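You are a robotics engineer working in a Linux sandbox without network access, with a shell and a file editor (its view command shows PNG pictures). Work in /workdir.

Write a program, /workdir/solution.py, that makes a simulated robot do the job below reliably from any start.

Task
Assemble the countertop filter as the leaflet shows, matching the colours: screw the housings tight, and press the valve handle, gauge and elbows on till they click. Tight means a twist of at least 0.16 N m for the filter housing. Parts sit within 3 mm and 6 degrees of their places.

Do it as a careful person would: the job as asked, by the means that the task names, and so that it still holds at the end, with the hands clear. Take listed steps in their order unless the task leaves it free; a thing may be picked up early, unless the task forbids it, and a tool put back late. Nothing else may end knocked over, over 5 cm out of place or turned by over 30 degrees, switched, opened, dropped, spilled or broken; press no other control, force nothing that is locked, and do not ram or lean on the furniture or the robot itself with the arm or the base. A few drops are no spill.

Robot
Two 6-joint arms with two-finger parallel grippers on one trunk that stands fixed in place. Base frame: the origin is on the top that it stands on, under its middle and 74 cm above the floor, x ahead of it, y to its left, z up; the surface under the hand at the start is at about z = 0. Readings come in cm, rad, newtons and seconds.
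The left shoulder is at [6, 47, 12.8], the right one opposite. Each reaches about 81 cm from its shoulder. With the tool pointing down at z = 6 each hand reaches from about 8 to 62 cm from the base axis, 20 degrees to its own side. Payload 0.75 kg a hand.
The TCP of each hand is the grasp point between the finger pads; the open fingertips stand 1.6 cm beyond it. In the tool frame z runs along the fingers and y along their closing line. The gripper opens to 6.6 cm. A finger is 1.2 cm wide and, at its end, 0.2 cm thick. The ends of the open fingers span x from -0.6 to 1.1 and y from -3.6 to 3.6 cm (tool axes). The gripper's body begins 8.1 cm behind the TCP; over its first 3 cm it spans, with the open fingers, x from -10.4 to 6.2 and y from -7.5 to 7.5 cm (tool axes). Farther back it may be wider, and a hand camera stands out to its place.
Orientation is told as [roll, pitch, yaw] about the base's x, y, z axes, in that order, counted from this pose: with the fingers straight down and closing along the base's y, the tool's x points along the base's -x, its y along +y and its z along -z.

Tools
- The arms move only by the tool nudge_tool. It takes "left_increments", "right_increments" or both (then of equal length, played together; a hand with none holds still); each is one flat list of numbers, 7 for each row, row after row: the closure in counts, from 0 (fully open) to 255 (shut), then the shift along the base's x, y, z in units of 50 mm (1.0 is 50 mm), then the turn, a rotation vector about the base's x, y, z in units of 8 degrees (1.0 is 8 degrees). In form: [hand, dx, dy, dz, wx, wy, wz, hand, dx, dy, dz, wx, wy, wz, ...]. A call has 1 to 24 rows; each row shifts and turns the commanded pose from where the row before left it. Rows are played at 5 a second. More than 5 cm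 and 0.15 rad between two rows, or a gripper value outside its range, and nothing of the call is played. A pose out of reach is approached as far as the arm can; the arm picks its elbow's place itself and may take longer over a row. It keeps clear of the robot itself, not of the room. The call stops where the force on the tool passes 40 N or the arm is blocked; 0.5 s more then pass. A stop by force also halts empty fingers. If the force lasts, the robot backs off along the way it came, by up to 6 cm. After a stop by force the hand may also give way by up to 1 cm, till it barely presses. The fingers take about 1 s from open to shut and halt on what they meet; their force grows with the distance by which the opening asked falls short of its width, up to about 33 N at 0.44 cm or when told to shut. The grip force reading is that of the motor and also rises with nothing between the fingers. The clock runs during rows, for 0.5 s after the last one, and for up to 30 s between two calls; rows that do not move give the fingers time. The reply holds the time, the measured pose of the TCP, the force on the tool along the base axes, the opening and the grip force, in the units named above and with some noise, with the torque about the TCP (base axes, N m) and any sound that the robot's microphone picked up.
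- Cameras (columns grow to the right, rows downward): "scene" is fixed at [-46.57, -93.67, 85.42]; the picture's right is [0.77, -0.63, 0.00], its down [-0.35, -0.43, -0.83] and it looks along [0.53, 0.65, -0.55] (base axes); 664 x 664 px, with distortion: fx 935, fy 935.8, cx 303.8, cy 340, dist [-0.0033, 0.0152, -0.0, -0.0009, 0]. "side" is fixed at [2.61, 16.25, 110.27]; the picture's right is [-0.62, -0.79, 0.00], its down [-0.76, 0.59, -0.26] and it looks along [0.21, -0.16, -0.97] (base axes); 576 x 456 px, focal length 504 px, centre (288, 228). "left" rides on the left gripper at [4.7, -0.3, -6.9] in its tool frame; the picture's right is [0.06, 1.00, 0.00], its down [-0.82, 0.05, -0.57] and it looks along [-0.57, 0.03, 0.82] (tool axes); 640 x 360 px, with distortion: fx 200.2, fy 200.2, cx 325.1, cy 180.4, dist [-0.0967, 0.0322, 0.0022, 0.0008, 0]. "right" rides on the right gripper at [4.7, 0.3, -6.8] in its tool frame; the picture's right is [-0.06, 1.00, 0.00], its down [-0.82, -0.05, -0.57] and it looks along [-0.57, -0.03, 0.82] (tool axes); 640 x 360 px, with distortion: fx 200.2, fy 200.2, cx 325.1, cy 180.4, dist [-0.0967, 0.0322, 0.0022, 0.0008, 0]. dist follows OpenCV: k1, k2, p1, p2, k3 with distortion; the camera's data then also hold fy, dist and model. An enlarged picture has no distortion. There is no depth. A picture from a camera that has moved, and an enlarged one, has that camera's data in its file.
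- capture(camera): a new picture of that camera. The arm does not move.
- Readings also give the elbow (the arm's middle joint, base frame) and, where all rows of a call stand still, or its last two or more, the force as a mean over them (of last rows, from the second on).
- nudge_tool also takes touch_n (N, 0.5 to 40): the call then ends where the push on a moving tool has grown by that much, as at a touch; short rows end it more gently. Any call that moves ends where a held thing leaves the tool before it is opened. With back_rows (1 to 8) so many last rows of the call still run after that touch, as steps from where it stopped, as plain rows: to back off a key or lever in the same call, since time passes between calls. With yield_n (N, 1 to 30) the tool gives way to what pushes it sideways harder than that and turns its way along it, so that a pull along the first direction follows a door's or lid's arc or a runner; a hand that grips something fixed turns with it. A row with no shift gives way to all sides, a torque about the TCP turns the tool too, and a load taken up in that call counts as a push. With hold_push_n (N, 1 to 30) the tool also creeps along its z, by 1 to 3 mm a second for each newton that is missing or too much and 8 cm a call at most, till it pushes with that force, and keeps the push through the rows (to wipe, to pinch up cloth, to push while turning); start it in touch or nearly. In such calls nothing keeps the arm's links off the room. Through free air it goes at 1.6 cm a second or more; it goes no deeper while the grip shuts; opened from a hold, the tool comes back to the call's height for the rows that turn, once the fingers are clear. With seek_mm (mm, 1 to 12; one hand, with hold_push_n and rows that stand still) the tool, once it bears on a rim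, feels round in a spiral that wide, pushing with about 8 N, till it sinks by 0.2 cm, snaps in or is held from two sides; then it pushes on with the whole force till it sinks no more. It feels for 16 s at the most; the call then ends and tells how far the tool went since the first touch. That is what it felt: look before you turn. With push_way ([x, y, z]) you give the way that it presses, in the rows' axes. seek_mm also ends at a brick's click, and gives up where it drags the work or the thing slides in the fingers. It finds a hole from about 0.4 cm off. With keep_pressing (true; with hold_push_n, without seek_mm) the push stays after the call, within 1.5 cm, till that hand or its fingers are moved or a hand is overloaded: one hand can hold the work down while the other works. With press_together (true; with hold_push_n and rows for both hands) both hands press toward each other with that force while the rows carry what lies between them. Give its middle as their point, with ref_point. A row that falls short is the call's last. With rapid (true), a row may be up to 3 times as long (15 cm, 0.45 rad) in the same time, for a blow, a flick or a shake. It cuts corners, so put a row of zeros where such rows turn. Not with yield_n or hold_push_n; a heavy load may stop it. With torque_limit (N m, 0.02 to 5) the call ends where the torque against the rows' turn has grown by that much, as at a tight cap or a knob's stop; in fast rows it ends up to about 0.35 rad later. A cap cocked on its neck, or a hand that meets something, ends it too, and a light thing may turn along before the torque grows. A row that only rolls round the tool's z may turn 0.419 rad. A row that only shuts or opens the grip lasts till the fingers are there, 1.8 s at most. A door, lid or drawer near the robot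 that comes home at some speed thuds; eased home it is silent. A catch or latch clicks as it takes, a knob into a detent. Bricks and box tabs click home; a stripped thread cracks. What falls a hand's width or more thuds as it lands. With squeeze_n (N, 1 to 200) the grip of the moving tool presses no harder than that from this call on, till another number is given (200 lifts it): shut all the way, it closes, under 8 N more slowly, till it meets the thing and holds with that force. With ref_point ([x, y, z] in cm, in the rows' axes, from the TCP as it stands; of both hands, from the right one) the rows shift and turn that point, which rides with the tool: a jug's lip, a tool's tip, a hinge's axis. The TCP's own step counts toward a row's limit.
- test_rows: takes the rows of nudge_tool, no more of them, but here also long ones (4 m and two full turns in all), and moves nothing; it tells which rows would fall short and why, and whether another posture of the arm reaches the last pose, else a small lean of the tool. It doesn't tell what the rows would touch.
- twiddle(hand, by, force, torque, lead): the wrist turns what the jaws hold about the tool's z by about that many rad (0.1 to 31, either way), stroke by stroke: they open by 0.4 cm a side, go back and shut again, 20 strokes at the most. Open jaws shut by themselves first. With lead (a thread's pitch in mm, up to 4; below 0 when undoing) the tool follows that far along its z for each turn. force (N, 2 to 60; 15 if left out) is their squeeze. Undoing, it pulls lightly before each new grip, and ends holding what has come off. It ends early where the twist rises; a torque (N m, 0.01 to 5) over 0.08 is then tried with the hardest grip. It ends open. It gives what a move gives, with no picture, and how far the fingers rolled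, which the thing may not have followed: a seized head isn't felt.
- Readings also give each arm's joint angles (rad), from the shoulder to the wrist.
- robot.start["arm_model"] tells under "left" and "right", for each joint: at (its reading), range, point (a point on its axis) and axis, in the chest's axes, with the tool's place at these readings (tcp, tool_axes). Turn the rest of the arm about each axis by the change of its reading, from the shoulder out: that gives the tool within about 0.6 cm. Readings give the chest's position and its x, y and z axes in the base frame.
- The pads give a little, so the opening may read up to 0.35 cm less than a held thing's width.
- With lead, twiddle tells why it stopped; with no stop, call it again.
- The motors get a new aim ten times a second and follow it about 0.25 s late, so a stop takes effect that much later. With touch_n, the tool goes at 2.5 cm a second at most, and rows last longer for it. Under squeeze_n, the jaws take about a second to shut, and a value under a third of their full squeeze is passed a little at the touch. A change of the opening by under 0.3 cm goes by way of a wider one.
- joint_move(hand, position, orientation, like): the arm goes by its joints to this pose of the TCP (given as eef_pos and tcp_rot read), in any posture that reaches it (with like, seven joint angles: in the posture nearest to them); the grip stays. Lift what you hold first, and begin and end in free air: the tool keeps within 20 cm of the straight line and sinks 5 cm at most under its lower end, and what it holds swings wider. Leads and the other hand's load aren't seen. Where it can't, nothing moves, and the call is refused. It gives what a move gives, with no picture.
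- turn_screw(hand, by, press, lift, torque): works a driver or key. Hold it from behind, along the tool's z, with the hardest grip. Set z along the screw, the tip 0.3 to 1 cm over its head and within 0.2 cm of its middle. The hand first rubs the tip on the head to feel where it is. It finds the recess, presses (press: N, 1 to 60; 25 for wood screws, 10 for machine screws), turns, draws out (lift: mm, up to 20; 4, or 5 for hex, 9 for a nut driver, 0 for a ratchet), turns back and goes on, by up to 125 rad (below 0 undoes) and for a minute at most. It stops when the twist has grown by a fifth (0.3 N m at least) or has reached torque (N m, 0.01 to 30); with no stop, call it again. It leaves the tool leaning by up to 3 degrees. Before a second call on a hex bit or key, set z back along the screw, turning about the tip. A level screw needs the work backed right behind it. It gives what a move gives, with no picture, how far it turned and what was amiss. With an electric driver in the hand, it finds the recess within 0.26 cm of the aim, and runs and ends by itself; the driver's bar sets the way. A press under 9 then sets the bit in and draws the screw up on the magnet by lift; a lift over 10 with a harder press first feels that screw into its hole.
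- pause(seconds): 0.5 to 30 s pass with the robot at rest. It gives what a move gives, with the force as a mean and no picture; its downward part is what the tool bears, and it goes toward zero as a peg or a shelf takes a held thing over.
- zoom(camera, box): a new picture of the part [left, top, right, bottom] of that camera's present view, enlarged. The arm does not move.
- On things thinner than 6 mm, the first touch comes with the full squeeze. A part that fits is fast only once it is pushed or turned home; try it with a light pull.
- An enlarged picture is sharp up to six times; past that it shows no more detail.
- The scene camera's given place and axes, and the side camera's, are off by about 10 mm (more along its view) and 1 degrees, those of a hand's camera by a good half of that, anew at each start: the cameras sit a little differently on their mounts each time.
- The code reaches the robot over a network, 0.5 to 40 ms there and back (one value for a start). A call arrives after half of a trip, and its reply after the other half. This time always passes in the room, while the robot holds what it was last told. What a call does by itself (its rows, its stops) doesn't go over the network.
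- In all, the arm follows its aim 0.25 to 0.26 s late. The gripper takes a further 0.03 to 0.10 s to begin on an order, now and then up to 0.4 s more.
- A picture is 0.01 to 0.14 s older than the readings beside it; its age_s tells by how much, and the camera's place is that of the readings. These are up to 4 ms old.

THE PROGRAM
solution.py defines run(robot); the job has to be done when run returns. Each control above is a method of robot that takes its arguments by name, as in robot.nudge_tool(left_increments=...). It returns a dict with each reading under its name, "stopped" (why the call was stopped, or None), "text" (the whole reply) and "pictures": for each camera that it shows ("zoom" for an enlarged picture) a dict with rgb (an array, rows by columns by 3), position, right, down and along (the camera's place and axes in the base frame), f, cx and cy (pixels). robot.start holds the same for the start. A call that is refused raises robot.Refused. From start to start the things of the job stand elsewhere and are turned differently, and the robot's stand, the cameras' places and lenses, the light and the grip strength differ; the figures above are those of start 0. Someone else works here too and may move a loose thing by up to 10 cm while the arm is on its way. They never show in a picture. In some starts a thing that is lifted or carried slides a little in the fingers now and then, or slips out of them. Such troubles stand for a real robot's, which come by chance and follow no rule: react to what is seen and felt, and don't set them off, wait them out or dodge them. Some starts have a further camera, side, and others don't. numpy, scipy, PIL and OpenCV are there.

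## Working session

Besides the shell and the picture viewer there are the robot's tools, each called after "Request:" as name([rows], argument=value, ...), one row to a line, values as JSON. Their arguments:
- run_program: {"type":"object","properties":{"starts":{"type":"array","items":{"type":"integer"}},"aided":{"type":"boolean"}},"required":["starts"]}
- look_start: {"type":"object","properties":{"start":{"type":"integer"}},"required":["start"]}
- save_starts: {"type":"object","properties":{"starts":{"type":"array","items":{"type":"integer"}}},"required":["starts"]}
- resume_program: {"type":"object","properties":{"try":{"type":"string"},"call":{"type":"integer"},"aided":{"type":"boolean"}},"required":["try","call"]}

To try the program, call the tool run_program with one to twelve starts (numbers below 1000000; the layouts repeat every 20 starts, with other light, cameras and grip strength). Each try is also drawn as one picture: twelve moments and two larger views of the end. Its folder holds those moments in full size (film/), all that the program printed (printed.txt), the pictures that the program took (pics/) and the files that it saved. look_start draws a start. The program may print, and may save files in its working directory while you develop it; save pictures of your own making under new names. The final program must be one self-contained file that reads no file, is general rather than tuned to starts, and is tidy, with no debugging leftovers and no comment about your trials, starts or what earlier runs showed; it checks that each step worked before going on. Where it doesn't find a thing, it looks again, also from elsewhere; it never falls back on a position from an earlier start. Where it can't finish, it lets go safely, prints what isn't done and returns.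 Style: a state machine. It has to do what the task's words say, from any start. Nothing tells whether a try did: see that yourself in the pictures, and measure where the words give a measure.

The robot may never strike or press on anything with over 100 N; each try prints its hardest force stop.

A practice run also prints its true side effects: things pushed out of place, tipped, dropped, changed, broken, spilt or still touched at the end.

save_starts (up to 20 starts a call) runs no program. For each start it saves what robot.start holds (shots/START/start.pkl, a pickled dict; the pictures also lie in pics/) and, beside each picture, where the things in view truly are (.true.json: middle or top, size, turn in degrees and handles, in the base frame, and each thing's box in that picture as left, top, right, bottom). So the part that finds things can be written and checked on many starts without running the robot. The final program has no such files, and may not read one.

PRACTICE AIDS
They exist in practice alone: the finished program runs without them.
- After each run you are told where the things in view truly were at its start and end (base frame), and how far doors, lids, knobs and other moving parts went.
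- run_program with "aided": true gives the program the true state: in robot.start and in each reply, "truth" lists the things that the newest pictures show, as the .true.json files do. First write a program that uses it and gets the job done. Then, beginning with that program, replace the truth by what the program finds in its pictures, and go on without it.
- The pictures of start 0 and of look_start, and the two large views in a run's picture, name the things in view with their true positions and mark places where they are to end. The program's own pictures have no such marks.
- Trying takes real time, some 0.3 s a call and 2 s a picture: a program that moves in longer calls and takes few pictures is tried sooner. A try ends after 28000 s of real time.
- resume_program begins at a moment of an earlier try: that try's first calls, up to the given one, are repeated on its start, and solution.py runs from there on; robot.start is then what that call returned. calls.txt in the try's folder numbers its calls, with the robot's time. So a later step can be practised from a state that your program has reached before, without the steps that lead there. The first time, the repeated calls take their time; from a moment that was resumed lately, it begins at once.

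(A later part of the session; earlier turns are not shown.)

```bash
cd /workdir; cat src/60_room* src/70_search*
```

```text
# ---------------------------------------------------------------------------
# What stands where, and ways through it
# ---------------------------------------------------------------------------

TRUNK = [Solid(lathe([(5.3, 0), (5.3, 6), (3.5, 12)], count=17)),
         Solid(np.vstack([circle(3.5, 8, count=13), circle(3.5, 70, (-14, 0), count=13)]))]
ARM_BASE = [Solid(lathe([(10, 0), (10, 13), (7, 17)], count=17)), Solid(lathe([(11.5, 0), (11.5, 1.5)], count=17))]
HAND = Solid(hand_points(FULL_WIDTH))
LEAFLET_BODY = Solid(LEAFLET.points, WHITE)


class Room:
    def __init__(self, arms, jobs):
        self.arms, self.jobs = arms, jobs
        self.parts = [Part(job.kind) for job in jobs]
        self.foot = self.leaflet = None
        self.spots = []

    def put_foot(self, pose):
        self.foot = upright([*pose[:2, 3], PLATE_TOP], yaw_of(pose))

    def listen(self, arm):
        """Keep track of the catches: the one nearest to the hand snaps as it takes, and pops as it lets go."""
        while arm.sounds:
            heard, place = arm.sounds.pop(0)
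            jobs = [job for job in self.jobs if job.kind.snaps and ("pop" if job.fast else "snap") in heard]
            for job in sorted(jobs, key=lambda job: norm(apply(self.foot, [*job.place, 0]) - place))[:1]:
                job.fast = not job.fast

    def reopen_loosened(self):
        """A part whose catch has let go since its step was done counts as a loose part again."""
        for job in self.jobs:
            if job.done and job.kind.snaps and not job.fast:
                job.done = job.seated = False
                self.parts.append(Part(job.kind, self.foot @ job.seat(job.kind.home), lost=False))

    def fixtures(self):
        things = [(solid, np.eye(4)) for solid in TRUNK]
        things += [(solid, shift([*arm.linkage.shoulder[:2], 0])) for arm in self.arms for solid in ARM_BASE]
        return things + ([] if self.leaflet is None else [(LEAFLET_BODY, self.leaflet)])

    def frame(self):
        return [] if self.foot is None else [(solid, self.foot) for solid in (PLATE, *FOOT.solids)]

    def placed(self, without=None):
        """The kinds and poses of the parts that lie about or are on the foot."""
        return ([(part.kind, part.pose) for part in self.parts if part is not without and not part.lost]
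                + [(job.kind, self.foot @ job.seat(job.kind.home)) for job in self.jobs if job.done])

    def screens(self, without=None):
        return self.fixtures() + [(solid, pose) for kind, pose in self.placed(without) for solid in kind.screens]

    def obstacles(self, arm, part=None, at=None):
        """All that an arm's hand must keep off, but for a part and for what bears that part at a pose."""
        things = self.frame() + [(kind.hull, pose) for kind, pose in self.placed(part)]
        if at is not None and part.kind.bottom(at) > PLATE_TOP - 1:
            things = [(solid, pose) for solid, pose in things
                      if solid is not PLATE and norm((apply(pose, solid.middle) - at[:3, 3])[:2]) > 1.2]
        return Obstacles(things + self.fixtures() + [(HAND, parking(other)) for other in self.arms if other is not arm])


class Obstacles:
    def __init__(self, things):
        self.things = [(solid, inverse(pose)) for solid, pose in things]
        corners = [apply(pose, solid.points) for solid, pose in things]
        self.low, self.high = np.array([points.min(0) for points in corners]), np.array([points.max(0) for points in corners])

    def clearance(self, points, enough=3.0):
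        low, high = points.min(0), points.max(0)
        gap = min(enough, ROOM_FRONT - high[0], ROOM_LEFT - high[1])
        for index in np.flatnonzero(((self.low < high + enough) & (self.high > low - enough)).all(1)):
            solid, to_solid = self.things[index]
            gap = min(gap, solid.gap(apply(to_solid, points)).min())
        return gap


def parking(arm):
    return arm.station(30, 5 * DEG, 27)


def lookouts(room, place):
    """Arms and poses from which to look for a thing: close together about a place, and farther apart away from it."""
    options, chosen = [], []
    for arm in room.arms:
        obstacles = room.obstacles(arm)
        for radius, heading in itertools.product(range(18, 52, 3), range(-40, 125, 6)):
            pose = arm.eased(arm.station(radius, heading * DEG, 19, (radius - 44) * 0.8 * DEG))
            if pose is not None and obstacles.clearance(apply(pose, HAND.points)) > 2.5:
                options.append((norm((apply(pose, Z * 19) - place)[:2]), arm, pose))
    for distance, arm, pose in sorted(options, key=lambda option: option[0]):
        if all(norm(apply(pose - other, Z * 19)) > min(7 + 0.4 * distance, 20) for _, other in chosen):
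            chosen.append((arm, pose))
    return chosen


def ascent(arm, pose, height, pivot):
    """The joints on the way straight up from a pose to a height, leaning where the reach asks for it."""
    rises = np.linspace(0, max(height - pose[2, 3], 0), 12)
    poses = [pose, *(arm.eased(shift(Z * rise) @ pose, pivot, 0.4 + 0.05 * rise) for rise in rises[1:])]
    return None if poses[-1] is None else [arm.joints_for(each) for each in poses if each is not None]


def lift(arm, height):
    way = ascent(arm, arm.pose, height, PAD)
    if way is None:
        raise Setback("the hand can't rise")
    arm.follow(way, 2.0)
    if arm.adrift:
        arm.reset(arm.pose_at(way[-1]))


def travel(arm, goal, obstacles, load=None, lowest=4.0):
    """Go up, across and down to a pose. `load` holds the points of a held part, in the tool's frame."""
    points = hand_points(FULL_WIDTH) if load is None else np.vstack([hand_points(round(arm.width, 1)), load])
    pivot = PAD if load is None else load[apply(goal, load)[:, 2].argmin()]
    hang = max(pose[2, 3] - apply(pose, points)[:, 2].min() for pose in (arm.pose, goal))
    best_gap, best = -np.inf, None
    for height in np.arange(lowest + hang, 38, 2.5):
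        up, down = ascent(arm, arm.pose, height, pivot), ascent(arm, goal, height, pivot)
        if up is None or down is None:
            continue
        across = np.linspace(up[-1], down[-1], 8 + int(30 * abs(up[-1] - down[-1]).max()))
        swept = [apply(arm.pose_at(joints), points) for joints in across]
        gap = min(min(obstacles.clearance(each), each[:, 2].min() - lowest + 3) for each in swept)
        if gap > best_gap + 0.1:
            best_gap, best = gap, np.array([*up, *across, *down[::-1]])
        if gap > 2.2:
            break
    if best_gap < 0.3:
        raise Blocked("there is no clear way")
    arm.trim = np.zeros(6)
    arm.follow(best, 3.5)


# ---------------------------------------------------------------------------
# Finding things
# ---------------------------------------------------------------------------

TABLE_X, TABLE_Y = (0, 66), (-64, 60)
UPRIGHT = np.zeros(3)


def grid(reach, step, heights=(0,)):
    steps = np.arange(-reach, reach + 1e-6, step)
    return box(steps, steps, heights)


def table_points(step):
    return np.stack(np.meshgrid(np.arange(*TABLE_X, step), np.arange(*TABLE_Y, step), [0.0], indexing="ij"), -1).reshape(-1, 3)


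def find_mount(arm, views):
    """How the camera sits on the hand, from the fingertips in its pictures."""
    shape, fits = finger_shape(views[0].width), []
    for view in views:
        guess = sweep(view.picture, shape, arm.given_mount, grid(1.8, 0.2, np.arange(-2.4, 2.5, 0.3)), 0.12).pose
        fits.append(fit_shape(view.picture, shape, guess, guess, reach=0.3, slack=(0.008, 0.008, 0.008, 1, 1, 1)))
    fits = [fit for fit in fits if fit.share > 0.6]
    if not fits:
        raise Setback(f"the {arm.side} camera doesn't show its fingers")
    return min(fits, key=lambda fit: sum(norm((fit.pose - other.pose)[:3, 3]) for other in fits)).pose


def blobs(view, paint, height):
    """Where the patches of a paint lie, if they are at a given height."""
    _, _, stats, middles = cv2.connectedComponentsWithStats(np.uint8(paint.covers(view.picture.logs, 0)))
    largest = [index for index in 1 + np.argsort(-stats[1:, cv2.CC_STAT_AREA])[:12] if stats[index, cv2.CC_STAT_AREA] > 12]
    if not largest:
        return []
    camera = view.camera
    rays = view.picture.rays(middles[largest]) @ camera[:3, :3].T
    return [camera[:3, 3] + ray * (height - camera[2, 3]) / ray[2] for ray in rays if ray[2] < -0.3]


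def find_foot(views, last, things):
    """Try where it was last seen, and each pair of coloured patches that are as far apart as two of its marks."""
    marks = {RED: STUBS["red"], BLUE: STUBS["blue"], YELLOW: STUBS["valve"], ORANGE: SOCKETS["ceramic"]}
    fits = [track_foot(view, last, things) for view in views if last is not None]
    for view in views:
        found, rough = {paint: blobs(view, paint, PLATE_TOP + 0.4) for paint in marks}, []
        for one, other in itertools.combinations(marks, 2):
            span = complex(*marks[other]) - complex(*marks[one])
            for here, there in itertools.product(found[one], found[other]):
                ratio = complex(*(there - here)[:2]) / span
                if abs(abs(ratio) - 1) < 0.12:
                    middle = np.r_[np.add(marks[one], marks[other]) / 2, 0.4]
                    guess = upright((here + there) / 2, np.angle(ratio)) @ shift(-middle)
                    rough.append(view.sweep(FOOT, guess, grid(0.4, 0.4), 0.4))
        if rough:
            fits.append(view.fit(FOOT, best_of(rough).pose, reach=1.0))
    fit = best_of(fits)
    if fit.share < 0.4 or fit.shown < 100:
        raise Setback("the foot doesn't show")
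    return fit.pose


def track_foot(view, guess, things=(), slack=(0.1, 0.1, 0.1, 2, 2, 2)):
    """Fit the foot to a view, from a guess that may be a few cm off."""
    fits = [view.fit(FOOT, guess, things, slack=slack)]
    if fits[0].share < 0.7:
        rough = best_of(view.sweep(FOOT, guess @ turn(Z * yaw * DEG), grid(3.6, 0.3), 0.3, things) for yaw in (0, -4, 4))
        for start in (guess, rough.pose):
            fits.append(view.fit(FOOT, view.fit(FOOT, start, things, reach=1.4, slack=slack).pose, things, start, slack=slack))
    return best_of(fits)


def calibrate(arms, sightings):
    """Set the arms' errors so that all their sightings of the foot agree on one level pose, and return that."""
    floor = np.diag(np.square([0.003] * 3 + [0.08] * 3))
    notes = [(view, inverse(view.arm.pose_at(view.joints)) @ fit.pose, np.linalg.inv(np.linalg.cholesky(fit.covariance + floor)))
             for view, fit in sightings]

    def unpack(values):
        return upright([*values[:2], PLATE_TOP], values[2]), dict(zip(arms, values[3:].reshape(len(arms), -1)))

    def misfits(values):
        foot, errors = unpack(values)
        gaps = [inverse(view.arm.pose_at(view.joints, errors[view.arm]) @ seen) @ foot for view, seen, _ in notes]
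        return np.concatenate([weights @ np.r_[rotation_vector(gap), gap[:3, 3]] for gap, (_, _, weights) in zip(gaps, notes)]
                              + [each / ERROR_SPREAD for each in errors.values()])

    guess = best_of(fit for _, fit in sightings).pose
    start = np.concatenate([guess[:2, 3], [yaw_of(guess)], *(arm.errors for arm in arms)])
    foot, errors = unpack(least_squares(misfits, start, loss="soft_l1", f_scale=2, x_scale="jac", max_nfev=40).x)
    for arm in arms:
        arm.errors = errors[arm]
    return foot


def find_cast(sightings):
    """How the colour of the foot's plate differs in some views from the one that the paints are meant for."""
    spots, logs = box(np.arange(-14, 15), (-6, -2.6, -1, 6.3), [0]), []
    for view, fit in sightings:
        points = apply(fit.pose, spots)
        logs += list(view.values(view.picture.logs, points[view.shows(points)]))
    return np.median([each - each[1] for each in logs], 0) - [0.02, 0, -0.07]


def find_leaflet(views):
    middle = np.array([52.0, -8.0, 0.0])
    rough = best_of(view.sweep(LEAFLET, upright(middle + place, yaw * DEG), grid(5, 0.7), 0.6)
                    for view in views for place in box((-4, 4), (-9, 0, 9), [0]) for yaw in (-4, 0, 4))
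    fit = best_of(view.fit(LEAFLET, rough.pose, reach=1.5, slack=(0.005, 0.005, 0.1, 2, 2, 0.2)) for view in views)
    if fit.share < 0.3:
        raise Setback("the leaflet doesn't show")
    return fit.pose


def attitudes(kind, step, tumble=UPRIGHT):
    """The turns about the vertical of a part that stands, or has tumbled."""
    full = 2 * np.pi if norm(tumble) % np.pi else kind.period or step
    return [turn(Z * yaw) @ turn(tumble) for yaw in np.arange(0, full - 1e-6, step)]


def resting_slack(pose, shifts):
    """The slack of a resting part: it turns freely about the vertical, and tips but little."""
    vertical = abs(pose[2, :3]) > 0.7
    return np.r_[np.where(vertical, 0.3, 0.03 if stands(pose) else 0.006), np.where(vertical, 0.35, shifts)]


def distinct(kind, fits, count, apart=0.8):
    """The best fits that don't overlap."""
    chosen = []
    while fits and len(chosen) < count:
        chosen.append(best_of(fits))
        taken = apply(chosen[-1].pose, kind.hull.middle)
        fits = [fit for fit in fits
                if fit is not chosen[-1] and norm(apply(fit.pose, kind.hull.middle) - taken) >= apart * kind.hull.radius]
    return chosen


def propose(view, kind, tumbles, places, things):
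    """Poses at which a view may show a part that rests on one of some closely spaced places."""
    places, rough = places[view.overlooks(places)], []
    masks = {paint: cv2.dilate(np.uint8(paint.covers(view.picture.logs, 0)), np.ones((3, 3))) > 0 for paint in kind.marks}
    for tumble in tumbles:
        step = 15 if kind.hull.radius > 4 else 60 if kind.sketch and not norm(tumble) % np.pi else 30
        for rest in map(kind.resting, attitudes(kind, step * DEG, tumble)):
            shown = np.zeros(len(places), bool)
            for paint, mark in list(kind.marks.items())[:1 if stands(rest) else None]:
                points = places + apply(rest, mark)
                painted = view.values(masks[paint], points)
                shown[painted] |= view.shows(points[painted], things)
            marked = places[shown]
            tiles = (marked // 10) @ [100, 1, 10000]
            for tile in np.unique(tiles):
                middle = marked[tiles == tile].mean(0)
                rough.append(view.sweep(kind.from_afar(rest), shift(middle) @ rest, marked[tiles == tile] - middle, 0.2, things))
    return [fit if stands(fit.pose) else view.weigh(kind, fit, things) for fit in rough if fit.share > 0.25]


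def pooled(pose, fits):
    """One verdict on a pose from its fits in several views; a view in which it may be hidden counts less."""
    weights = [0.1 + fit.share for fit in fits]
    return Fit(pose, np.dot(weights, [fit.shown for fit in fits]), np.dot(weights, [fit.expected for fit in fits]))


def find_parts(views, kind, tumbles, places, things, count):
    """Where the views show parts of a kind, the surest first."""
    for solid, pose in things:
        places = places[solid.gap(apply(inverse(pose), places + Z)) > 0.5]
    rough, fine = [], []
    for proposal in (fit.pose for view in views for fit in distinct(kind, propose(view, kind, tumbles, places, things), 4, 0.4)):
        rough.append(pooled(proposal, [view.sweep(kind.from_afar(proposal), proposal, grid(0.4, 0.2), 0.2, things)
                                       for view in views if view.overlooks(proposal[:3, 3])]))
    for proposal in (fit.pose for fit in distinct(kind, rough, count + 2, 0.4)):
        shape, near = kind.from_afar(proposal), [view for view in views if view.overlooks(proposal[:3, 3])]
        pose = best_of(view.fit(shape, proposal, things, reach=0.4, slack=resting_slack(proposal, 0.6)) for view in near).pose
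        fine.append(pooled(pose, [view.fit(shape, pose, things, reach=0.3, slack=[0.02] * 3 + [0.25] * 3) for view in near]))
    return distinct(kind, fine, count)


def refit(view, kind, guess, things, slack):
    """Fit a part close by. While its borders don't show clearly, try again from guesses scattered about the best."""
    shape, random = kind.close_by(guess), np.random.default_rng(0)
    best = view.fit(shape, guess, things, reach=0.25, slack=slack)
    if shape is GAUGE.shape:
        rolled = best_of(view.sweep(shape, best.pose @ spin, grid(0, 1), 0.12, things) for spin in attitudes(kind, 15 * DEG))
        rolled = view.fit(shape, rolled.pose, things, reach=0.25, slack=[0.006, 0.006, 0.1, 0.1, 0.1, 0.1])
        if rolled.share > best.share + 0.08:
            best, guess = rolled, rolled.pose
    for _ in range(12):
        if best.share > kind.clear_share:
            break
        change = turn_about(kind.pinches[0].point, random.normal(0, 0.04, 3)) @ shift(random.normal(0, 0.25, 3))
        best = best_of([best, view.fit(shape, best.pose @ change, things, guess, reach=0.35, slack=slack)])
    return best


def fit_propped(view, kind, fit, things):
    """Improve on a fit by letting the part lie higher, and tilted, as it does on an edge."""
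    shape, random = kind.close_by(fit.pose), np.random.default_rng(0)
    slack = [0.2, 0.2, 0.2 if kind.period and shape is kind.shape else 0.01, 1.5, 1.5, 1.5]
    for _ in range(20):
        middle = apply(fit.pose, kind.hull.middle)
        guess = turn_about(middle, random.normal(0, 0.2, 3)) @ fit.pose
        guess = shift(unit(view.camera[:3, 3] - middle) * (max(-kind.bottom(guess), 0) + random.uniform(-0.5, 1))) @ guess
        trial = view.weigh(kind, view.fit(shape, guess, things, reach=0.16 * kind.hull.radius, slack=slack), things)
        if kind.bottom(trial.pose) > -0.6 and stands(trial.pose) == stands(fit.pose):
            fit = best_of([fit, trial])
        if fit.share > kind.clear_share + 0.1:
            break
    return fit


def locate(view, kind, guess, things, reach, turned=False):
    """Fit a resting part that is within `reach` of a guess, and maybe turned any way."""
    propped = kind.is_propped(guess)
    guess, half = (level(guess), turned * kind.period / 2) if stands(guess) and not propped else (guess, 0)
    rough = [view.sweep(kind.close_by(guess), guess @ turn(Z * yaw), grid(reach, 0.15, (-0.5, 0, 0.5)), 0.12, things)
             for yaw in np.arange(-half, half + 1e-6, 15 * DEG)]
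    rough = sorted(rough, key=lambda fit: -fit.merit)[:3]
    slack = np.maximum(resting_slack(guess, 2.0), np.multiply([0.04, 0.04, 0, 0.6, 0.6, 0.6], propped))
    return best_of(refit(view, kind, fit.pose, things, slack) for fit in rough)


def track_held(view, kind, guess, things):
    """Fit a held part. It counts as having slid or swung between the pads only where that fits plainly better."""
    slack, tool = [0.05] * 3 + [0.3] * 3, view.arm.pose_at(view.joints)
    still, fit = view.fit(kind.shape, guess, things, reach=0, slack=[1e-4] * 6), refit(view, kind, guess, things, slack)
    if fit.share < still.share + 0.06:
        fit = still
    if fit.share > 0.7 * kind.clear_share:
        return fit
    slides = grid(1.8, 0.15) @ tool[:3, [0, 2, 1]].T
    rough = best_of(view.sweep(kind.shape, turn_about(apply(tool, PAD), tool[:3, 1] * angle * DEG) @ guess, slides, 0.12, things)
                    for angle in range(-48, 49, 6))
    moved = refit(view, kind, rough.pose, things, slack)
    return moved if moved.share > kind.clear_share else fit


def identify(arm, kind, guess, things):
    """Take a close look at a place where a part may rest in any way. A part that is partly hidden counts less."""
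    middle = apply(guess, kind.hull.middle)
    view = arm.look(middle + box(*[(-kind.hull.radius - 1, kind.hull.radius + 1)] * 2, (-2, 2)))
    places, fits = grid(2.1, 0.3) + [*middle[:2], kind.bottom(guess)], []
    for tumble in (UPRIGHT, *kind.tumbles):
        rough = [view.weigh(kind, view.fit(kind.from_afar(fit.pose), fit.pose, things, slack=resting_slack(fit.pose, 0.6)), things)
                 for fit in distinct(kind, propose(view, kind, [tumble], places, things), 4, 0)]
        fits += [view.weigh(kind, refit(view, kind, fit.pose, things, resting_slack(fit.pose, 1.0)), things)
                 for fit in distinct(kind, rough, 2, 0) if fit.share > 0.2]
    fit = best_of(fits)
    if 0.25 < fit.share < kind.clear_share:
        propped = best_of(fit_propped(view, kind, each, things) for each in distinct(kind, fits, 2, 0))
        fit = propped if propped.share > max(fit.share + 0.1, 0.9 * kind.clear_share) else fit
    return replace(fit, shown=fit.shown * min(view.shows(apply(fit.pose, kind.shape.points), things).mean() / 0.85, 1))


def spot_part(arm, kind, places, things):
    """Look about for a part, and closely at the likeliest places."""
    view, best = arm.look(), Fit(np.eye(4))
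    rough = [fit for tumbles in ([UPRIGHT], kind.tumbles) for fit in find_parts([view], kind, tumbles, places, things, 2)]
    for fit in distinct(kind, [view.weigh(kind, fit, things) for fit in rough], 3, 0.9):
        if fit.share > 0.25 and best.share < kind.clear_share:
            best = best_of([best, identify(arm, kind, fit.pose, things)])
    return best if best.shown > 40 else Fit(best.pose)


def find_spots(views, things):
    """Places on the table about which the views show no edge, nor the teal tray with its pegs."""
    def near(flags):
        disc = cv2.getStructuringElement(cv2.MORPH_ELLIPSE, (17, 17))
        return cv2.filter2D(np.float32(flags).reshape(rows, -1), -1, disc).ravel()

    points = table_points(0.4)
    rows, votes = len(np.unique(points[:, 0])), np.zeros(len(points))
    for view in views:
        edges = norm(cv2.morphologyEx(view.picture.logs, cv2.MORPH_GRADIENT, np.ones((3, 3)))) > 0.25
        edges |= TEAL.covers(view.picture.logs, 0)
        plain = view.overlooks(points)
        plain[plain] = view.shows(points[plain], things)
        votes += (near(~plain) < 0.5) * np.where(near(view.values(edges, points)) < 2.5, 1, -1.5)
    return points[(votes > 0) & (np.rint(points / 0.4) % 5 == 0).all(1)]
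```

```bash
cd /workdir; cat src/80_plan*
```

```text
# ---------------------------------------------------------------------------
# Choosing arms and grips
# ---------------------------------------------------------------------------

LEANS = np.r_[0, np.outer([5, 10, 17, 24, 31, 38, 45, 52, 65, 78, 90, 102, 115, 128, 135, 142], [1, -1]).ravel()] * DEG
YAW_STEP = 15 * DEG
RELAY_EFFORT, LYING_EFFORT = 3.5, 14.0


@dataclass(frozen=True, eq=False)
class Hold:
    """An arm's grip on a part, with the tool's pose in the part's frame."""
    arm: Arm
    pinch: Pinch
    tool: np.ndarray

    @property
    def lean(self):
        return np.pi - tilt_of(self.tool)

    @property
    def aslant(self):
        """Whether it serves only to bring the part to another spot on the table."""
        return self.lean > 36 * DEG


@dataclass
class Stop:
    """A part's pose with a hold on it, and how awkward that is."""
    effort: float
    hold: Hold
    pose: np.ndarray


@dataclass
class Leg:
    """One carry of a part, to its seat or to a spot from which it is taken anew."""
    effort: float
    start: Stop = None
    end: Stop = None
    to_seat: bool = False

    @property
    def hold(self):
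        return self.start.hold


def easiest(options):
    return min(options, key=lambda option: option.effort, default=Leg(np.inf))


def list_holds(arms, kind):
    return [Hold(arm, pinch, tool_pose(pinch.point, yaw, lean))
            for arm, pinch, lean in itertools.product(arms, kind.pinches, LEANS)
            for yaw in np.arange(0, (kind.period or YAW_STEP) - 1e-6, YAW_STEP)
            if pinch.line is None or abs(turn(Z * yaw)[:3, 1] @ pinch.line) > 0.999]


def hangs_well(tool):
    """Whether a tool points down more than sideways, and closes about level."""
    return abs(tool[2, 1]) < 0.2 and tool[2, 2] < -0.55


def effort_of(hold, pose, rise, obstacles):
    """How awkward it is to bring the hand down by `rise` to its hold on a part; infinite where it can't be done."""
    arm, tool = hold.arm, pose @ hold.tool
    raised = shift(Z * rise) @ tool
    if not (hangs_well(tool) and all(arm.reaches(each, 0.8, 1.6 * JOINT_MARGINS) for each in (raised, tool))):
        return np.inf
    hand = hand_points(hold.pinch.opening)
    points, floor = apply(tool, hand), PLATE_TOP * (pose[2, 3] > PLATE_TOP - 0.1)
    gap = min(obstacles.clearance(points), points[hand[:, 2] < -2, 2].min() - floor)
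    if gap < 0.35:
        return np.inf
    spin, lean = abs(arm.joints_for(tool)[5]), np.pi - tilt_of(tool)
    return (hold.pinch.effort + (lean / (20 * DEG)) ** 2 + 10 * abs(tool[2, 1]) + max(2 - gap, 0) ** 2
            + 0.15 * max(4 - arm.linkage.stretch(raised), 0) ** 2 + 0.05 * spin + 3 * max(spin - 2.6, 0))


def blindness(room, part, hold, seat):
    """An effort for how little of the foot the hand's camera sees as the part nears its seat."""
    arm, pose = hold.arm, shift(Z * 2.5) @ seat
    view = View(arm, arm.lens, arm.joints_for(pose @ hold.tool), hold.pinch.width)
    blockers = view.blockers(room.screens(part) + [(solid, pose) for solid in part.kind.screens])
    samples = border_samples(arm.lens, FOOT, inverse(view.camera) @ room.foot, blockers)
    return (220 / (1 + sum(border.weight * len(points) for border, points, _, _ in samples))) ** 2


def pick_risk(part, hold, pose):
    """An effort for a camera that is too low to judge a grip, and for a closing line on which the fingers have snagged."""
    tool = pose @ hold.tool
    return 25 * max(-tool[2, 0] - 0.5, 0) + 8 * sum(abs(tool[:3, 1] @ line) > 0.9 for line in part.snags)


def stops_at(kind, pose, rise, holds, obstacles, surcharge=None):
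    """For each hold that will do at a pose, its easiest stop among the turns that leave the part the same."""
    def stop(hold, like):
        effort = effort_of(hold, like, rise, obstacles[hold.arm])
        return Stop(effort + surcharge(hold, like) if surcharge and effort < np.inf else effort, hold, like)

    likes = [pose @ turn(Z * yaw) for yaw in np.arange(0, 2 * np.pi - 1e-6, kind.period or YAW_STEP)]
    stops = [easiest(stop(hold, like) for like in likes) for hold in holds]
    return {each.hold: each for each in sorted(stops, key=lambda each: each.effort) if each.effort < np.inf}


def join(starts, ends, to_seat):
    return easiest(Leg(stop.effort + ends[hold].effort, stop, ends[hold], to_seat) for hold, stop in starts.items() if hold in ends)


def handiest_spots(room, part, arms, count=5):
    obstacles = room.obstacles(arms[0], part)

    def drawback(spot):
        spans = np.array([norm((spot - arm.linkage.shoulder)[:2]) for arm in arms])
        return (np.square(np.maximum(abs(spans - 38) - 8, 0)).sum() / 50 + 0.01 * norm(spot - part.pose[:3, 3])
                + 0.1 * (8 - gaps[tuple(spot)]) ** 2)

    gaps = {tuple(spot): obstacles.clearance(spot[None] + 2 * Z, 8.0) for spot in room.spots}
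    chosen = []
    for spot in sorted(room.spots, key=drawback):
        if gaps[tuple(spot)] > 4.2 and len(chosen) < count and all(norm(spot - other) > 3.5 for other in chosen):
            chosen.append(spot)
    return chosen


def plan_seating(room, job, part, picks, holds):
    """The first leg of the easiest way to the seat, straight or by way of one spot."""
    kind, seat = job.kind, room.foot @ job.seat(job.kind.home)
    on_table = {arm: room.obstacles(arm, part) for arm in room.arms}
    seats = stops_at(kind, seat, kind.gates[0].height - kind.home + 1.5, [hold for hold in holds if not hold.aslant],
                     {arm: room.obstacles(arm, part, seat) for arm in room.arms}, partial(blindness, room, part))
    best = join(picks, seats, True)
    for giver, taker in itertools.product(room.arms, repeat=2):
        first, second = ([hold for hold in stops if hold.arm is arm][:12] for stops, arm in ((picks, giver), (seats, taker)))
        for spot in handiest_spots(room, part, (giver, taker)) if first and second else ():
            for attitude in attitudes(kind, 2 * YAW_STEP):
                if best.effort > picks[first[0]].effort + seats[second[0]].effort + RELAY_EFFORT + 0.5:
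                    pose = kind.resting(attitude, spot)
                    leg = join(picks, stops_at(kind, pose, 3.0, first, on_table), False)
                    rest = join(stops_at(kind, pose, 3.0, second, on_table), seats, True)
                    best = easiest([best, replace(leg, effort=leg.effort + rest.effort + RELAY_EFFORT)])
    return best


def plan_righting(room, part, picks, holds):
    """A leg that stands the part up on a spot, or else lays it on its side where it can be stood up."""
    kind, best = part.kind, Leg(np.inf)
    on_table = {arm: room.obstacles(arm, part) for arm in room.arms}
    for arm in room.arms:
        first = [hold for hold in picks if hold.arm is arm]
        halfway = [hold for hold in holds if hold.arm is arm and abs(hold.lean - 45 * DEG) < DEG]
        sides = [turn(tumble) @ roll for tumble in kind.tumbles if norm(tumble) == np.pi / 2
                 for roll in (attitudes(kind, YAW_STEP) if kind is GAUGE else [np.eye(4)])]
        for spot, side in itertools.product(handiest_spots(room, part, [arm]), [np.eye(4), *sides]):
            fitting = [hold for hold in first if not kind.period or hangs_well(side @ hold.tool)]
            for yaw in np.arange(0, 2 * np.pi, 2 * YAW_STEP) if fitting else ():
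                pose = kind.resting(turn(Z * yaw) @ side, spot)
                leg = join(picks, stops_at(kind, pose, 3.0, fitting, on_table), False)
                leg.effort += LYING_EFFORT * (not stands(side))
                if leg.effort < best.effort and not stands(side):
                    leg.effort += easiest(stops_at(kind, pose, 3.0, halfway, on_table, partial(pick_risk, Part(kind))).values()).effort
                best = easiest([best, leg])
    return best


def plan_leg(room, job, part):
    """The next leg for a resting part."""
    holds = list_holds(room.arms, job.kind)
    obstacles = {arm: room.obstacles(arm, part, part.pose) for arm in room.arms}
    picks = stops_at(job.kind, part.pose, 3.0, holds, obstacles, partial(pick_risk, part))
    return plan_seating(room, job, part, picks, holds) if stands(part.pose) else plan_righting(room, part, picks, holds)


def replan_leg(room, job, part, hold, regrip):
    """A leg for a part that is in a hold already. At the worst it is laid on a spot just as it hangs."""
    picks, holds = {hold: Stop(0.0, hold, part.pose)}, list_holds(room.arms, job.kind)
    leg = plan_seating(room, job, part, picks, holds if regrip else [*holds, hold])
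    if leg.effort == np.inf:
        leg = plan_righting(room, part, picks, holds)
    if leg.effort == np.inf:
        obstacles = {hold.arm: room.obstacles(hold.arm, part)}
        poses = [job.kind.resting(tool_pose((0, 0, 0), yaw) @ inverse(hold.tool), spot)
                 for spot in handiest_spots(room, part, [hold.arm]) for yaw in np.arange(0, 2 * np.pi, 3 * YAW_STEP)]
        leg = easiest(join(picks, stops_at(job.kind, pose, 3.0, picks, obstacles), False) for pose in poses)
    return leg


@dataclass
class Stroke:
    """A hold on a housing, the yaw at which the hand takes it, and how far the hand can turn it from there."""
    effort: float
    hold: Hold
    start: float
    length: float


def plan_stroke(room, part, near):
    """The longest stroke, with little lean and, where it matters little, by the arm that is `near`."""
    strokes, yaws = [], np.arange(0, 4 * np.pi, YAW_STEP)
    for hold in list_holds(room.arms, HOUSING):
        if hold.lean > 25 * DEG:
            continue
        obstacles = room.obstacles(hold.arm, part, part.pose)
        free = [effort_of(hold, upright(part.pose[:3, 3], yaw), 1.5, obstacles) < 5 for yaw in yaws]
        for is_free, run in itertools.groupby(zip(free, yaws), key=lambda pair: pair[0]):
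            run = [yaw for _, yaw in run]
            length = run[-1] - run[0]
            if is_free and len(run) > 2:
                strokes.append(Stroke(THREAD_TURN / length + hold.lean / (3 * DEG) + (hold.arm is not near), hold, run[-1], length))
    if not strokes:
        raise Setback("no hand can turn the housing")
    return easiest(strokes)
```

```bash
cd /workdir; cat src/90_mach*
```

```text
# ---------------------------------------------------------------------------
# The state machine
# ---------------------------------------------------------------------------

STATIONS = [(26, 15, 28, -15), (41, 10, 28, 0), (41, 45, 28, 0), (41, 76, 28, 0), (26, 62, 28, -15)]
MOST_SETBACKS, MOST_ATTEMPTS = 10, 40
SCREW_PUSH = 4


class State(Enum):
    SURVEY = auto()
    CHOOSE = auto()
    SEARCH = auto()
    PLAN = auto()
    APPROACH = auto()
    GRASP = auto()
    LIFT = auto()
    SET_DOWN = auto()
    AIM = auto()
    ENTER = auto()
    INSERT = auto()
    PRESS = auto()
    RELEASE = auto()
    STRADDLE = auto()
    SCREW = auto()
    REVISIT = auto()
    CHECK = auto()
    RECOVER = auto()
    REROUTE = auto()
    FINISH = auto()
    END = auto()


class Assembly:
    """Each state is the method of its name, and returns the next state. A setback leads to RECOVER."""

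    def __init__(self, robot):
        self.troubles = (Setback, robot.Refused)
        self.room = Room([Arm(robot, side) for side in ("left", "right")], list_jobs())
        self.arm, self.job, self.part = self.room.arms[0], self.room.jobs[0], self.room.parts[0]
        self.leg = self.stroke = None
        self.held = None  # the part's pose in the tool's frame
        self.foot = None  # the foot's pose as the working hand saw it last
        self.illusion = np.zeros(3)  # how far the held part seems to be from where it is
        self.surveyed = False

    def run(self):
        state = State.SURVEY
        while state is not State.END:
            try:
                state = getattr(self, state.name.lower())()
            except self.troubles as setback:
                print(f"{self.job.name}, {state.name.lower()}: {setback}")
                self.job.setbacks += 1
                state = State.RECOVER if self.job.setbacks < MOST_SETBACKS + 3 else State.FINISH

    # Moves that the states share

    def use(self, arm):
        if arm is not self.arm:
            self.go(parking(self.arm))
        self.arm = arm

    def reachable(self, tool, pivot=PAD):
        tool = self.arm.eased(tool, pivot, 0.3)
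        if tool is None:
            raise Blocked("the place is out of reach")
        return tool

    def go(self, tool, lowest=4.0):
        self.arm.set_opening(FULL_WIDTH)
        travel(self.arm, self.reachable(tool), self.room.obstacles(self.arm), lowest=lowest)

    def steer_hand(self, tool):
        self.arm.steer(self.reachable(tool), PAD)

    def close_in(self, goal, play):
        """Steer by sight to a pose that hangs on the part's, unless the hand meets something, and return the miss."""
        first = self.part.pose
        for trust in (1, 0.55, 0.4, 0.4):
            self.steer_hand(goal())
            known = self.part.pose
            self.see_part(0.6)
            pushed = norm(apply(self.part.pose - first, self.leg.hold.pinch.point)[:2]) > 0.9
            self.part.pose = blend(known, self.part.pose, 1 if pushed else trust)
            miss = norm((apply(goal(), PAD) - apply(self.arm.pose, PAD)) * [1, 1, 0.6])
            if miss < play or pushed or self.arm.force[2] > 16:
                break
        return miss

    def tool_for(self, pose):
        """The tool's pose that brings the held part to a pose."""
        if angle_of(self.held @ self.leg.hold.tool) > 12 * DEG:
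            raise Setback("the part has turned in the fingers")
        return self.reachable(pose @ inverse(self.held), self.held[:3, 3])

    def carry(self, pose):
        load = apply(self.held, self.job.kind.shape.points[::3])
        travel(self.arm, self.tool_for(pose), self.room.obstacles(self.arm, self.part), load)

    def steer_part(self, pose, push=0.0):
        self.arm.steer(self.tool_for(pose), self.held[:3, 3], push)

    def line_up(self, gate, first_gap):
        """Steer the held part by sight till it hangs just over a gate of its seat."""
        for gap in (first_gap, 0.5, 0.4, 0.35, 0.3, 0.3, 0.3):
            self.steer_part(self.seat(gate.height + gap))
            offset = self.sight()
            skew = bool(self.job.kind.period) * abs(yaw_of(inverse(self.seat(0)) @ self.part.pose))
            if norm(offset[:2]) + 0.1 * (offset[2] - gate.height - 0.5) < gate.play and skew < 2 * DEG:
                break
        if norm(offset[:2]) > gate.play + 0.25 or skew > 4 * DEG:
            raise Setback("the part doesn't line up with its seat")

    def let_go(self):
        self.arm.grip(FULL_WIDTH if self.leg is None else max(self.leg.hold.pinch.opening, self.arm.width))
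        self.held = None
        lift(self.arm, self.job.kind.top(self.part.pose) + 4.5)

    def tour(self, arm, stations):
        self.use(arm)
        views = []
        for radius, heading, height, lean in stations:
            with suppress(Blocked):
                self.go(arm.station(radius, heading * DEG, height, lean * DEG), lowest=18)
                views.append(arm.look())
        return views

    # Poses that the states share

    def on_part(self):
        """The tool's pose for the grip. The fingertips keep off the surface, and farther after each snag."""
        kind, pose, tool = self.job.kind, self.part.pose, self.part.pose @ self.leg.hold.tool
        floor = min(kind.bottom(pose) + 0.35 + 0.5 * len(self.part.snags), kind.top(pose) - 0.4)
        return shift(Z * max(floor - apply(tool, finger_shape(0).points)[:, 2].min(), 0)) @ tool

    def over_part(self, gap):
        """The tool's pose with the fingertips a gap above the part."""
        tool = self.part.pose @ self.leg.hold.tool
        return shift(Z * (self.job.kind.top(self.part.pose) + gap + 0.4 - apply(tool, PAD)[2])) @ tool

    def seat(self, height):
        """The part's pose over its seat, in the turn that the leg ends with."""
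        spin = yaw_of(inverse(self.foot) @ self.leg.end.pose)
        return self.foot @ self.job.seat(height) @ turn(Z * (spin - wrap(spin, self.job.kind.period or YAW_STEP)))

    def on_housing(self, turned=0.0, rise=0.0):
        """The tool's pose on the housing, so far along its stroke."""
        height = self.offset()[2] + rise - THREAD_LENGTH * turned / THREAD_TURN
        return self.foot @ self.job.seat(height) @ turn(Z * (self.stroke.start - turned - yaw_of(self.foot))) @ self.stroke.hold.tool

    def offset(self):
        """Where the part's underside is, counted from the plate at its seat."""
        return (inverse(self.foot @ self.job.seat(0)) @ self.part.pose)[:3, 3]

    # Looks and feels that the states share

    def surroundings(self):
        return self.room.screens(self.part) + [(solid, self.foot) for solid in FOOT.solids]

    def see_part(self, reach, turned=False, strict=False):
        """Look at the part that rests under the hand."""
        kind = self.job.kind
        fit = locate(self.arm.look(), kind, self.part.pose, self.room.screens(self.part) + self.room.frame(), reach, turned)
        if fit.share < (1 if strict else 0.65) * kind.clear_share:
            raise Setback("the part isn't where it was")
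        self.part.pose = fit.pose

    def see_held(self, view):
        """Learn how the part lies in the hand, and tell whether that showed. Held aslant, its outline is misleading."""
        kind = self.job.kind
        if not self.grips():
            raise Setback("the part isn't between the fingers")
        fit = track_held(view, kind, self.arm.pose @ self.held, self.surroundings())
        shows = fit.share > 0.5 * kind.clear_share and not self.leg.hold.aslant
        if shows:
            self.held = inverse(self.arm.pose) @ fit.pose
        self.part.pose = self.arm.pose @ self.held
        return shows

    def see_foot(self, view):
        things = self.room.screens(self.part) + [(solid, self.part.pose) for solid in self.job.kind.screens]
        fit = track_foot(view, self.foot, things, (0.012, 0.012, 0.03, 0.6, 0.6, 0.4))
        if fit.share < 0.4 or fit.shown < 40:
            raise Setback("the foot isn't where it was")
        self.foot = fit.pose
        self.room.put_foot(fit.pose)

    def sight(self):
        """Look at the held part and the foot, and return the part's offset."""
        view = self.arm.look()
        if not self.see_held(view):
            raise Setback("the part doesn't show in the hand")
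        self.see_foot(view)
        self.foot = shift(self.illusion) @ self.foot
        return self.offset()

    def see_seated(self):
        """The pose of the part that the hand has let go of, counted from where it should sit."""
        job, kind, view = self.job, self.job.kind, self.arm.look()
        self.see_foot(view)
        fit = best_of(view.fit(kind.shape, self.seat(height), self.surroundings(), reach=0.2, slack=(0.02, 0.02, 0.1, 0.1, 0.1, 0.4))
                      for height in np.linspace(kind.home, kind.gates[-1].height, 4))
        if fit.share < 0.6 * kind.clear_share:
            job.seated = job.fast or job.turned > 0
            raise Setback("the part doesn't show on its seat")
        self.part.pose = fit.pose
        return inverse(self.seat(kind.home)) @ fit.pose

    def grips(self):
        return self.arm.closure == 255 and -0.5 < self.arm.width - self.leg.hold.pinch.width < 0.16

    def clicked(self):
        self.room.listen(self.arm)
        return self.job.fast

    def take_stock(self, views):
        room = self.room
        loose = [part for part in room.parts if part is not self.part or not self.job.seated]
        for part in room.parts:
            part.lost = True
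        for kind in PLAINEST_FIRST:
            parts = [part for part in loose if part.kind is kind]
            fits = parts and find_parts(views, kind, [UPRIGHT], table_points(0.3) + Z * 0.2, room.screens() + room.frame(), len(parts))
            for part, fit in zip(parts, [fit for fit in fits if fit.share > 0.35]):
                part.pose, part.lost = fit.pose, fit.share < 0.58
        room.spots = find_spots(views, room.screens() + room.frame())

    # The states

    def survey(self):
        """Look the table over, from other stations after each setback, and learn the arms' errors from the foot."""
        room, views = self.room, []
        for arm in room.arms:
            if arm.adrift:
                views.append(arm.look())
                arm.reset(shift(Z * 3) @ arm.pose)
                travel(arm, parking(arm), room.obstacles(arm), lowest=18)
        for arm in room.arms:
            views += self.tour(arm, np.add(STATIONS, np.sin(self.job.setbacks * np.arange(2, 6)) * [3, 8, 2, 4]))
            arm.mount = find_mount(arm, [view for view in views if view.arm is arm])
        guess = find_foot(views, room.foot, room.screens())
        room.put_foot(guess)
        sightings = [(view, track_foot(view, guess, room.screens())) for view in views]
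        sightings = [(view, fit) for view, fit in sightings if fit.share > 0.55 and fit.shown > 80]
        if len({view.arm for view, _ in sightings}) < len(room.arms):
            raise Setback("the foot doesn't show to both hands")
        room.foot = self.foot = calibrate(room.arms, sightings)
        for arm in room.arms:
            cast = find_cast([(view, fit) for view, fit in sightings if view.arm is arm])
            arm.cast = arm.cast + cast
            for view in (view for view in views if view.arm is arm):
                view.picture.remove_cast(cast)
        room.leaflet = find_leaflet(views)
        self.take_stock(views)
        self.surveyed = True
        return State.CHOOSE

    def choose(self):
        """The leaflet's next step; within a step the far seats go first, while nothing stands in front of them."""
        def order(job):
            place = (self.room.foot @ job.seat(0))[:3, 3]
            return job.step, not job.attempts, -min(norm(place - arm.linkage.shoulder) for arm in self.room.arms)

        self.room.listen(self.arm)
        if not self.job.seated or self.job.done:
            self.room.reopen_loosened()
        jobs = [job for job in self.room.jobs if not job.done]
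        if not jobs or any(job.setbacks >= MOST_SETBACKS or job.attempts >= MOST_ATTEMPTS for job in jobs):
            return State.FINISH
        if not self.surveyed:
            return State.SURVEY
        self.job = min(jobs, key=order)
        self.job.attempts += 1
        if self.job.seated:
            return State.REVISIT
        for self.part in self.room.parts:
            if self.part.lost and (self.part.kind is self.job.kind or not self.part.sought):
                return State.SEARCH
        return State.PLAN

    def search(self):
        """Look for the lost part on the table and on the plate, from one lookout after another, till it is plain enough."""
        room, part, kind = self.room, self.part, self.part.kind
        part.sought = True
        places = table_points(0.3) + Z * 0.2
        places[PLATE.gap(apply(inverse(room.foot), places + Z)) < 0, 2] = PLATE_TOP
        best, enough = Fit(part.pose), 0.85 * kind.clear_share
        for arm, pose in lookouts(room, part.pose[:3, 3]):
            self.use(arm)
            with suppress(Blocked):
                self.go(pose, lowest=15)
                best = max(best, spot_part(arm, kind, places, room.screens() + room.frame()), key=lambda fit: fit.share)
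            if best.share > enough:
                part.pose, part.lost = best.pose, False
                return State.CHOOSE
            enough = max(enough - 0.02, 0.7 * kind.clear_share)
        raise Setback("the part doesn't show anywhere")

    def plan(self):
        parts = [part for part in self.room.parts if part.kind is self.job.kind and not part.lost]
        leg, self.part = min(((plan_leg(self.room, self.job, part), part) for part in parts), key=lambda pair: pair[0].effort)
        if leg.effort == np.inf:
            raise Setback("no hand can bring the part to its seat")
        self.leg = replace(leg, end=leg.start) if self.job.seated else leg
        return State.APPROACH

    def approach(self):
        self.use(self.leg.hold.arm)
        self.part.pose = planned = self.leg.start.pose
        self.go(self.over_part(3.5))
        self.see_part(2.4, turned=not self.job.seated, strict=not self.job.setbacks)
        if angle_of(self.part.pose @ inverse(planned)) > 9 * DEG or norm((self.part.pose - planned)[:2, 3]) > 1.5:
            return State.CHOOSE
        return State.GRASP

    def grasp(self):
        arm, pinch = self.arm, self.leg.hold.pinch
        arm.set_opening(pinch.opening)
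        self.close_in(partial(self.over_part, 0.7), 0.35)
        try:
            if self.close_in(self.on_part, 0.15) > 0.3:
                raise Setback("the fingers don't get round the part")
            self.held, self.illusion = inverse(arm.pose) @ self.part.pose, np.zeros(3)
            self.held = shift(-Y * apply(self.held, pinch.point)[1]) @ self.held
            arm.grip(0)
            if not self.grips():
                raise Setback("the fingers didn't close on the part")
        except Setback:
            self.part.snags.append(arm.pose[:3, 1])
            raise
        return State.INSERT if self.job.seated and self.job.kind.snaps else State.LIFT

    def lift(self):
        self.job.seated = False
        lift(self.arm, self.arm.pose[2, 3] + 3.5)
        self.see_held(self.arm.look())
        self.part.snags.clear()
        return State.AIM if self.leg.to_seat else State.SET_DOWN

    def set_down(self):
        """Put the part on a free spot. Where there is doubt whether it stands as meant, it is looked for afresh."""
        kind, goal = self.job.kind, self.leg.end.pose
        self.carry(shift(Z * 3) @ goal)
        self.see_held(self.arm.look())
        self.steer_part(shift(Z) @ goal)
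        self.steer_part(shift(-0.25 * Z) @ goal, push=2)
        self.part.pose = kind.resting(goal, apply(self.arm.pose @ self.held, kind.hull.middle) * [1, 1, 0])
        self.part.lost = stands(goal) and (self.job.setbacks > 0 or self.leg.hold.aslant)
        self.let_go()
        return State.CHOOSE

    def aim(self):
        """Bring the part over its seat, and down to each gate in turn till it is lined up."""
        kind = self.job.kind
        self.foot = self.room.foot
        self.carry(self.seat(kind.gates[0].height + 3))
        self.sight()
        for gate in kind.gates:
            self.line_up(gate, 1.3)
        return State.ENTER if kind.snaps else State.INSERT

    def enter(self):
        """Let the part just onto its stub.

        Where it lands on the stub's rim, that shows how far off its seen distance is, and which way it drifts.
        """
        gate, allowance = self.job.kind.gates[-1], np.zeros(3)
        for push in (1, 1.5, 2, 2.5):
            self.steer_part(shift(allowance) @ self.seat(gate.height - 0.5), push)
            offset = self.sight()
            if offset[2] < gate.height - 0.2 and norm(offset[:2]) < 0.3:
                return State.INSERT
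            if self.arm.force[2] > 6:
                ray = (self.part.pose - self.arm.camera)[:3, 3]
                self.illusion += ray / ray[2] * np.clip(offset[2] - gate.height + 0.1, 0, 0.3)
            allowance -= 0.6 * self.foot[:3, :2] @ offset[:2]
            self.line_up(gate, 0.5)
        raise Setback("the part doesn't go onto its stub")

    def insert(self):
        kind = self.job.kind
        rest = kind.home + THREAD_LENGTH * (kind is HOUSING)
        for push in (1, 3, 5):
            self.steer_part(self.seat(rest - 0.1), push)
            offset = self.sight()
            if offset[2] < rest + 0.4 and norm(offset[:2]) < 0.35 or self.clicked():
                self.job.seated = True
                return State.PRESS if kind.snaps else State.RELEASE
        raise Setback("the part doesn't go down")

    def press(self):
        """Press harder and harder till the part clicks. A light push stays, or the grip would pry the catch open."""
        for push in (8, 15, 22, 29):
            self.arm.move(shift(-0.2 * Z) @ self.arm.pose, push)
            if self.clicked():
                self.arm.follow([self.arm.joints], 0.7, push=8)
                return State.RELEASE
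        raise Setback("the part didn't click")

    def release(self):
        self.let_go()
        return State.CHECK

    def straddle(self):
        self.stroke = plan_stroke(self.room, self.part, self.arm)
        self.use(self.stroke.hold.arm)
        self.go(self.on_housing(rise=5.5))
        for rise in (3.2, 0.5):
            self.see_seated()
            self.steer_hand(self.on_housing(rise=rise))
        return State.SCREW

    def screw(self):
        """One stroke clockwise under a light push, and back with open fingers.

        Near the thread's end it goes in steps that shrink as the twist grows. The twist that counts as tight
        is well above the one asked for, since the reading holds the wrist's own friction too.
        """
        arm, job = self.arm, self.job
        if job.turned > THREAD_TURN * (1.3 + 0.3 * job.setbacks):
            raise Setback("the housing doesn't get tight")
        self.see_seated()
        self.steer_hand(self.on_housing())
        arm.grip(0)
        if not self.grips():
            raise Setback("the fingers didn't close on the housing")
        grip, way, turned = inverse(self.on_housing()) @ arm.pose, [arm.joints], 0.0
        while turned < self.stroke.length - 0.01:
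            step = max(THREAD_TURN - 1.3 - job.turned, np.interp(job.twist, (0.12, 0.34), (0.35, 0.02)))
            step = min(step, self.stroke.length - turned)
            piece = [arm.joints_for(self.on_housing(turned + each) @ grip) for each in np.linspace(0, step, 2 + int(10 * step))[1:]]
            way, turned, job.turned = way + piece, turned + step, job.turned + step
            arm.follow(piece, 2.0, SCREW_PUSH)
            job.twist = arm.twist
            job.fast = job.twist > np.interp(job.turned - THREAD_TURN, (0, 0.3), (0.42, 0.32))
            if job.fast:
                return State.RELEASE
        arm.grip(FULL_WIDTH)
        arm.follow(way[::-1], 2.0)
        return State.SCREW

    def revisit(self):
        """Bring the hand back over the seated part, to another height each time."""
        self.use(self.leg.hold.arm)
        self.foot = self.room.foot
        self.part.pose, self.part.lost = self.seat(self.job.kind.home), False
        self.go(self.over_part(3.5 + self.job.attempts % 3))
        return State.CHECK

    def check(self):
        """A part that isn't home at a second look either is gripped again."""
        job, kind, miss = self.job, self.job.kind, self.see_seated()
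        if kind is HOUSING and not job.fast:
            return State.STRADDLE
        skew = max(tilt_of(miss), bool(kind.period) * abs(yaw_of(miss)))
        if norm(miss[:2, 3]) < 0.3 and miss[2, 3] < 0.4 and skew < 5 * DEG and (self.clicked() or not kind.snaps):
            job.done = True
            self.room.parts.remove(self.part)
            return State.CHOOSE
        job.doubts += 1
        if job.doubts % 2:
            raise Setback("the part isn't home")
        return State.STRADDLE if kind is HOUSING else State.PLAN

    def recover(self):
        """Get the hand into free air, and go on from what is known of the part. Every third time, survey anew."""
        job, part = self.job, self.part
        self.surveyed &= job.setbacks % 3 > 0
        if self.held is not None:
            part.pose = self.arm.pose @ self.held
            if not self.clicked() and self.grips():
                return State.REROUTE
            job.seated = self.leg.to_seat and norm(self.offset()[:2]) < 1
        self.let_go()
        part.lost = not job.seated
        return State.CHOOSE

    def reroute(self):
        """Plan anew for the part as it now lies in the hand; if that has failed before, it is set down first."""
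        arm, job = self.arm, self.job
        job.seated = False
        lift(arm, arm.pose[2, 3] - job.kind.bottom(self.part.pose) + PLATE_TOP + job.kind.gates[0].height + 3)
        self.see_held(arm.look())
        hold = Hold(arm, self.leg.hold.pinch, inverse(self.held))
        leg = replan_leg(self.room, job, self.part, hold, regrip=job.setbacks % 3 != 1 or job.setbacks >= MOST_SETBACKS)
        if leg.effort == np.inf:
            raise Setback("the part can't be set down")
        self.leg = leg
        return State.AIM if leg.to_seat else State.SET_DOWN

    def finish(self):
        """Lower what is still held till it touches, get the hand clear, and tell what isn't done."""
        arm, undone = self.arm, [job.name for job in self.room.jobs if not job.done]
        with suppress(*self.troubles):
            if self.held is not None:
                arm.move(shift(-Z * self.job.kind.bottom(arm.pose @ self.held)) @ arm.pose, touch_n=12)
        with suppress(*self.troubles):
            if undone:
                self.let_go()
            self.go(parking(arm))
        print("Not done: " + ", ".join(undone) if undone else "The filter is assembled.")
        return State.END


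def run(robot):
    Assembly(robot).run()
```

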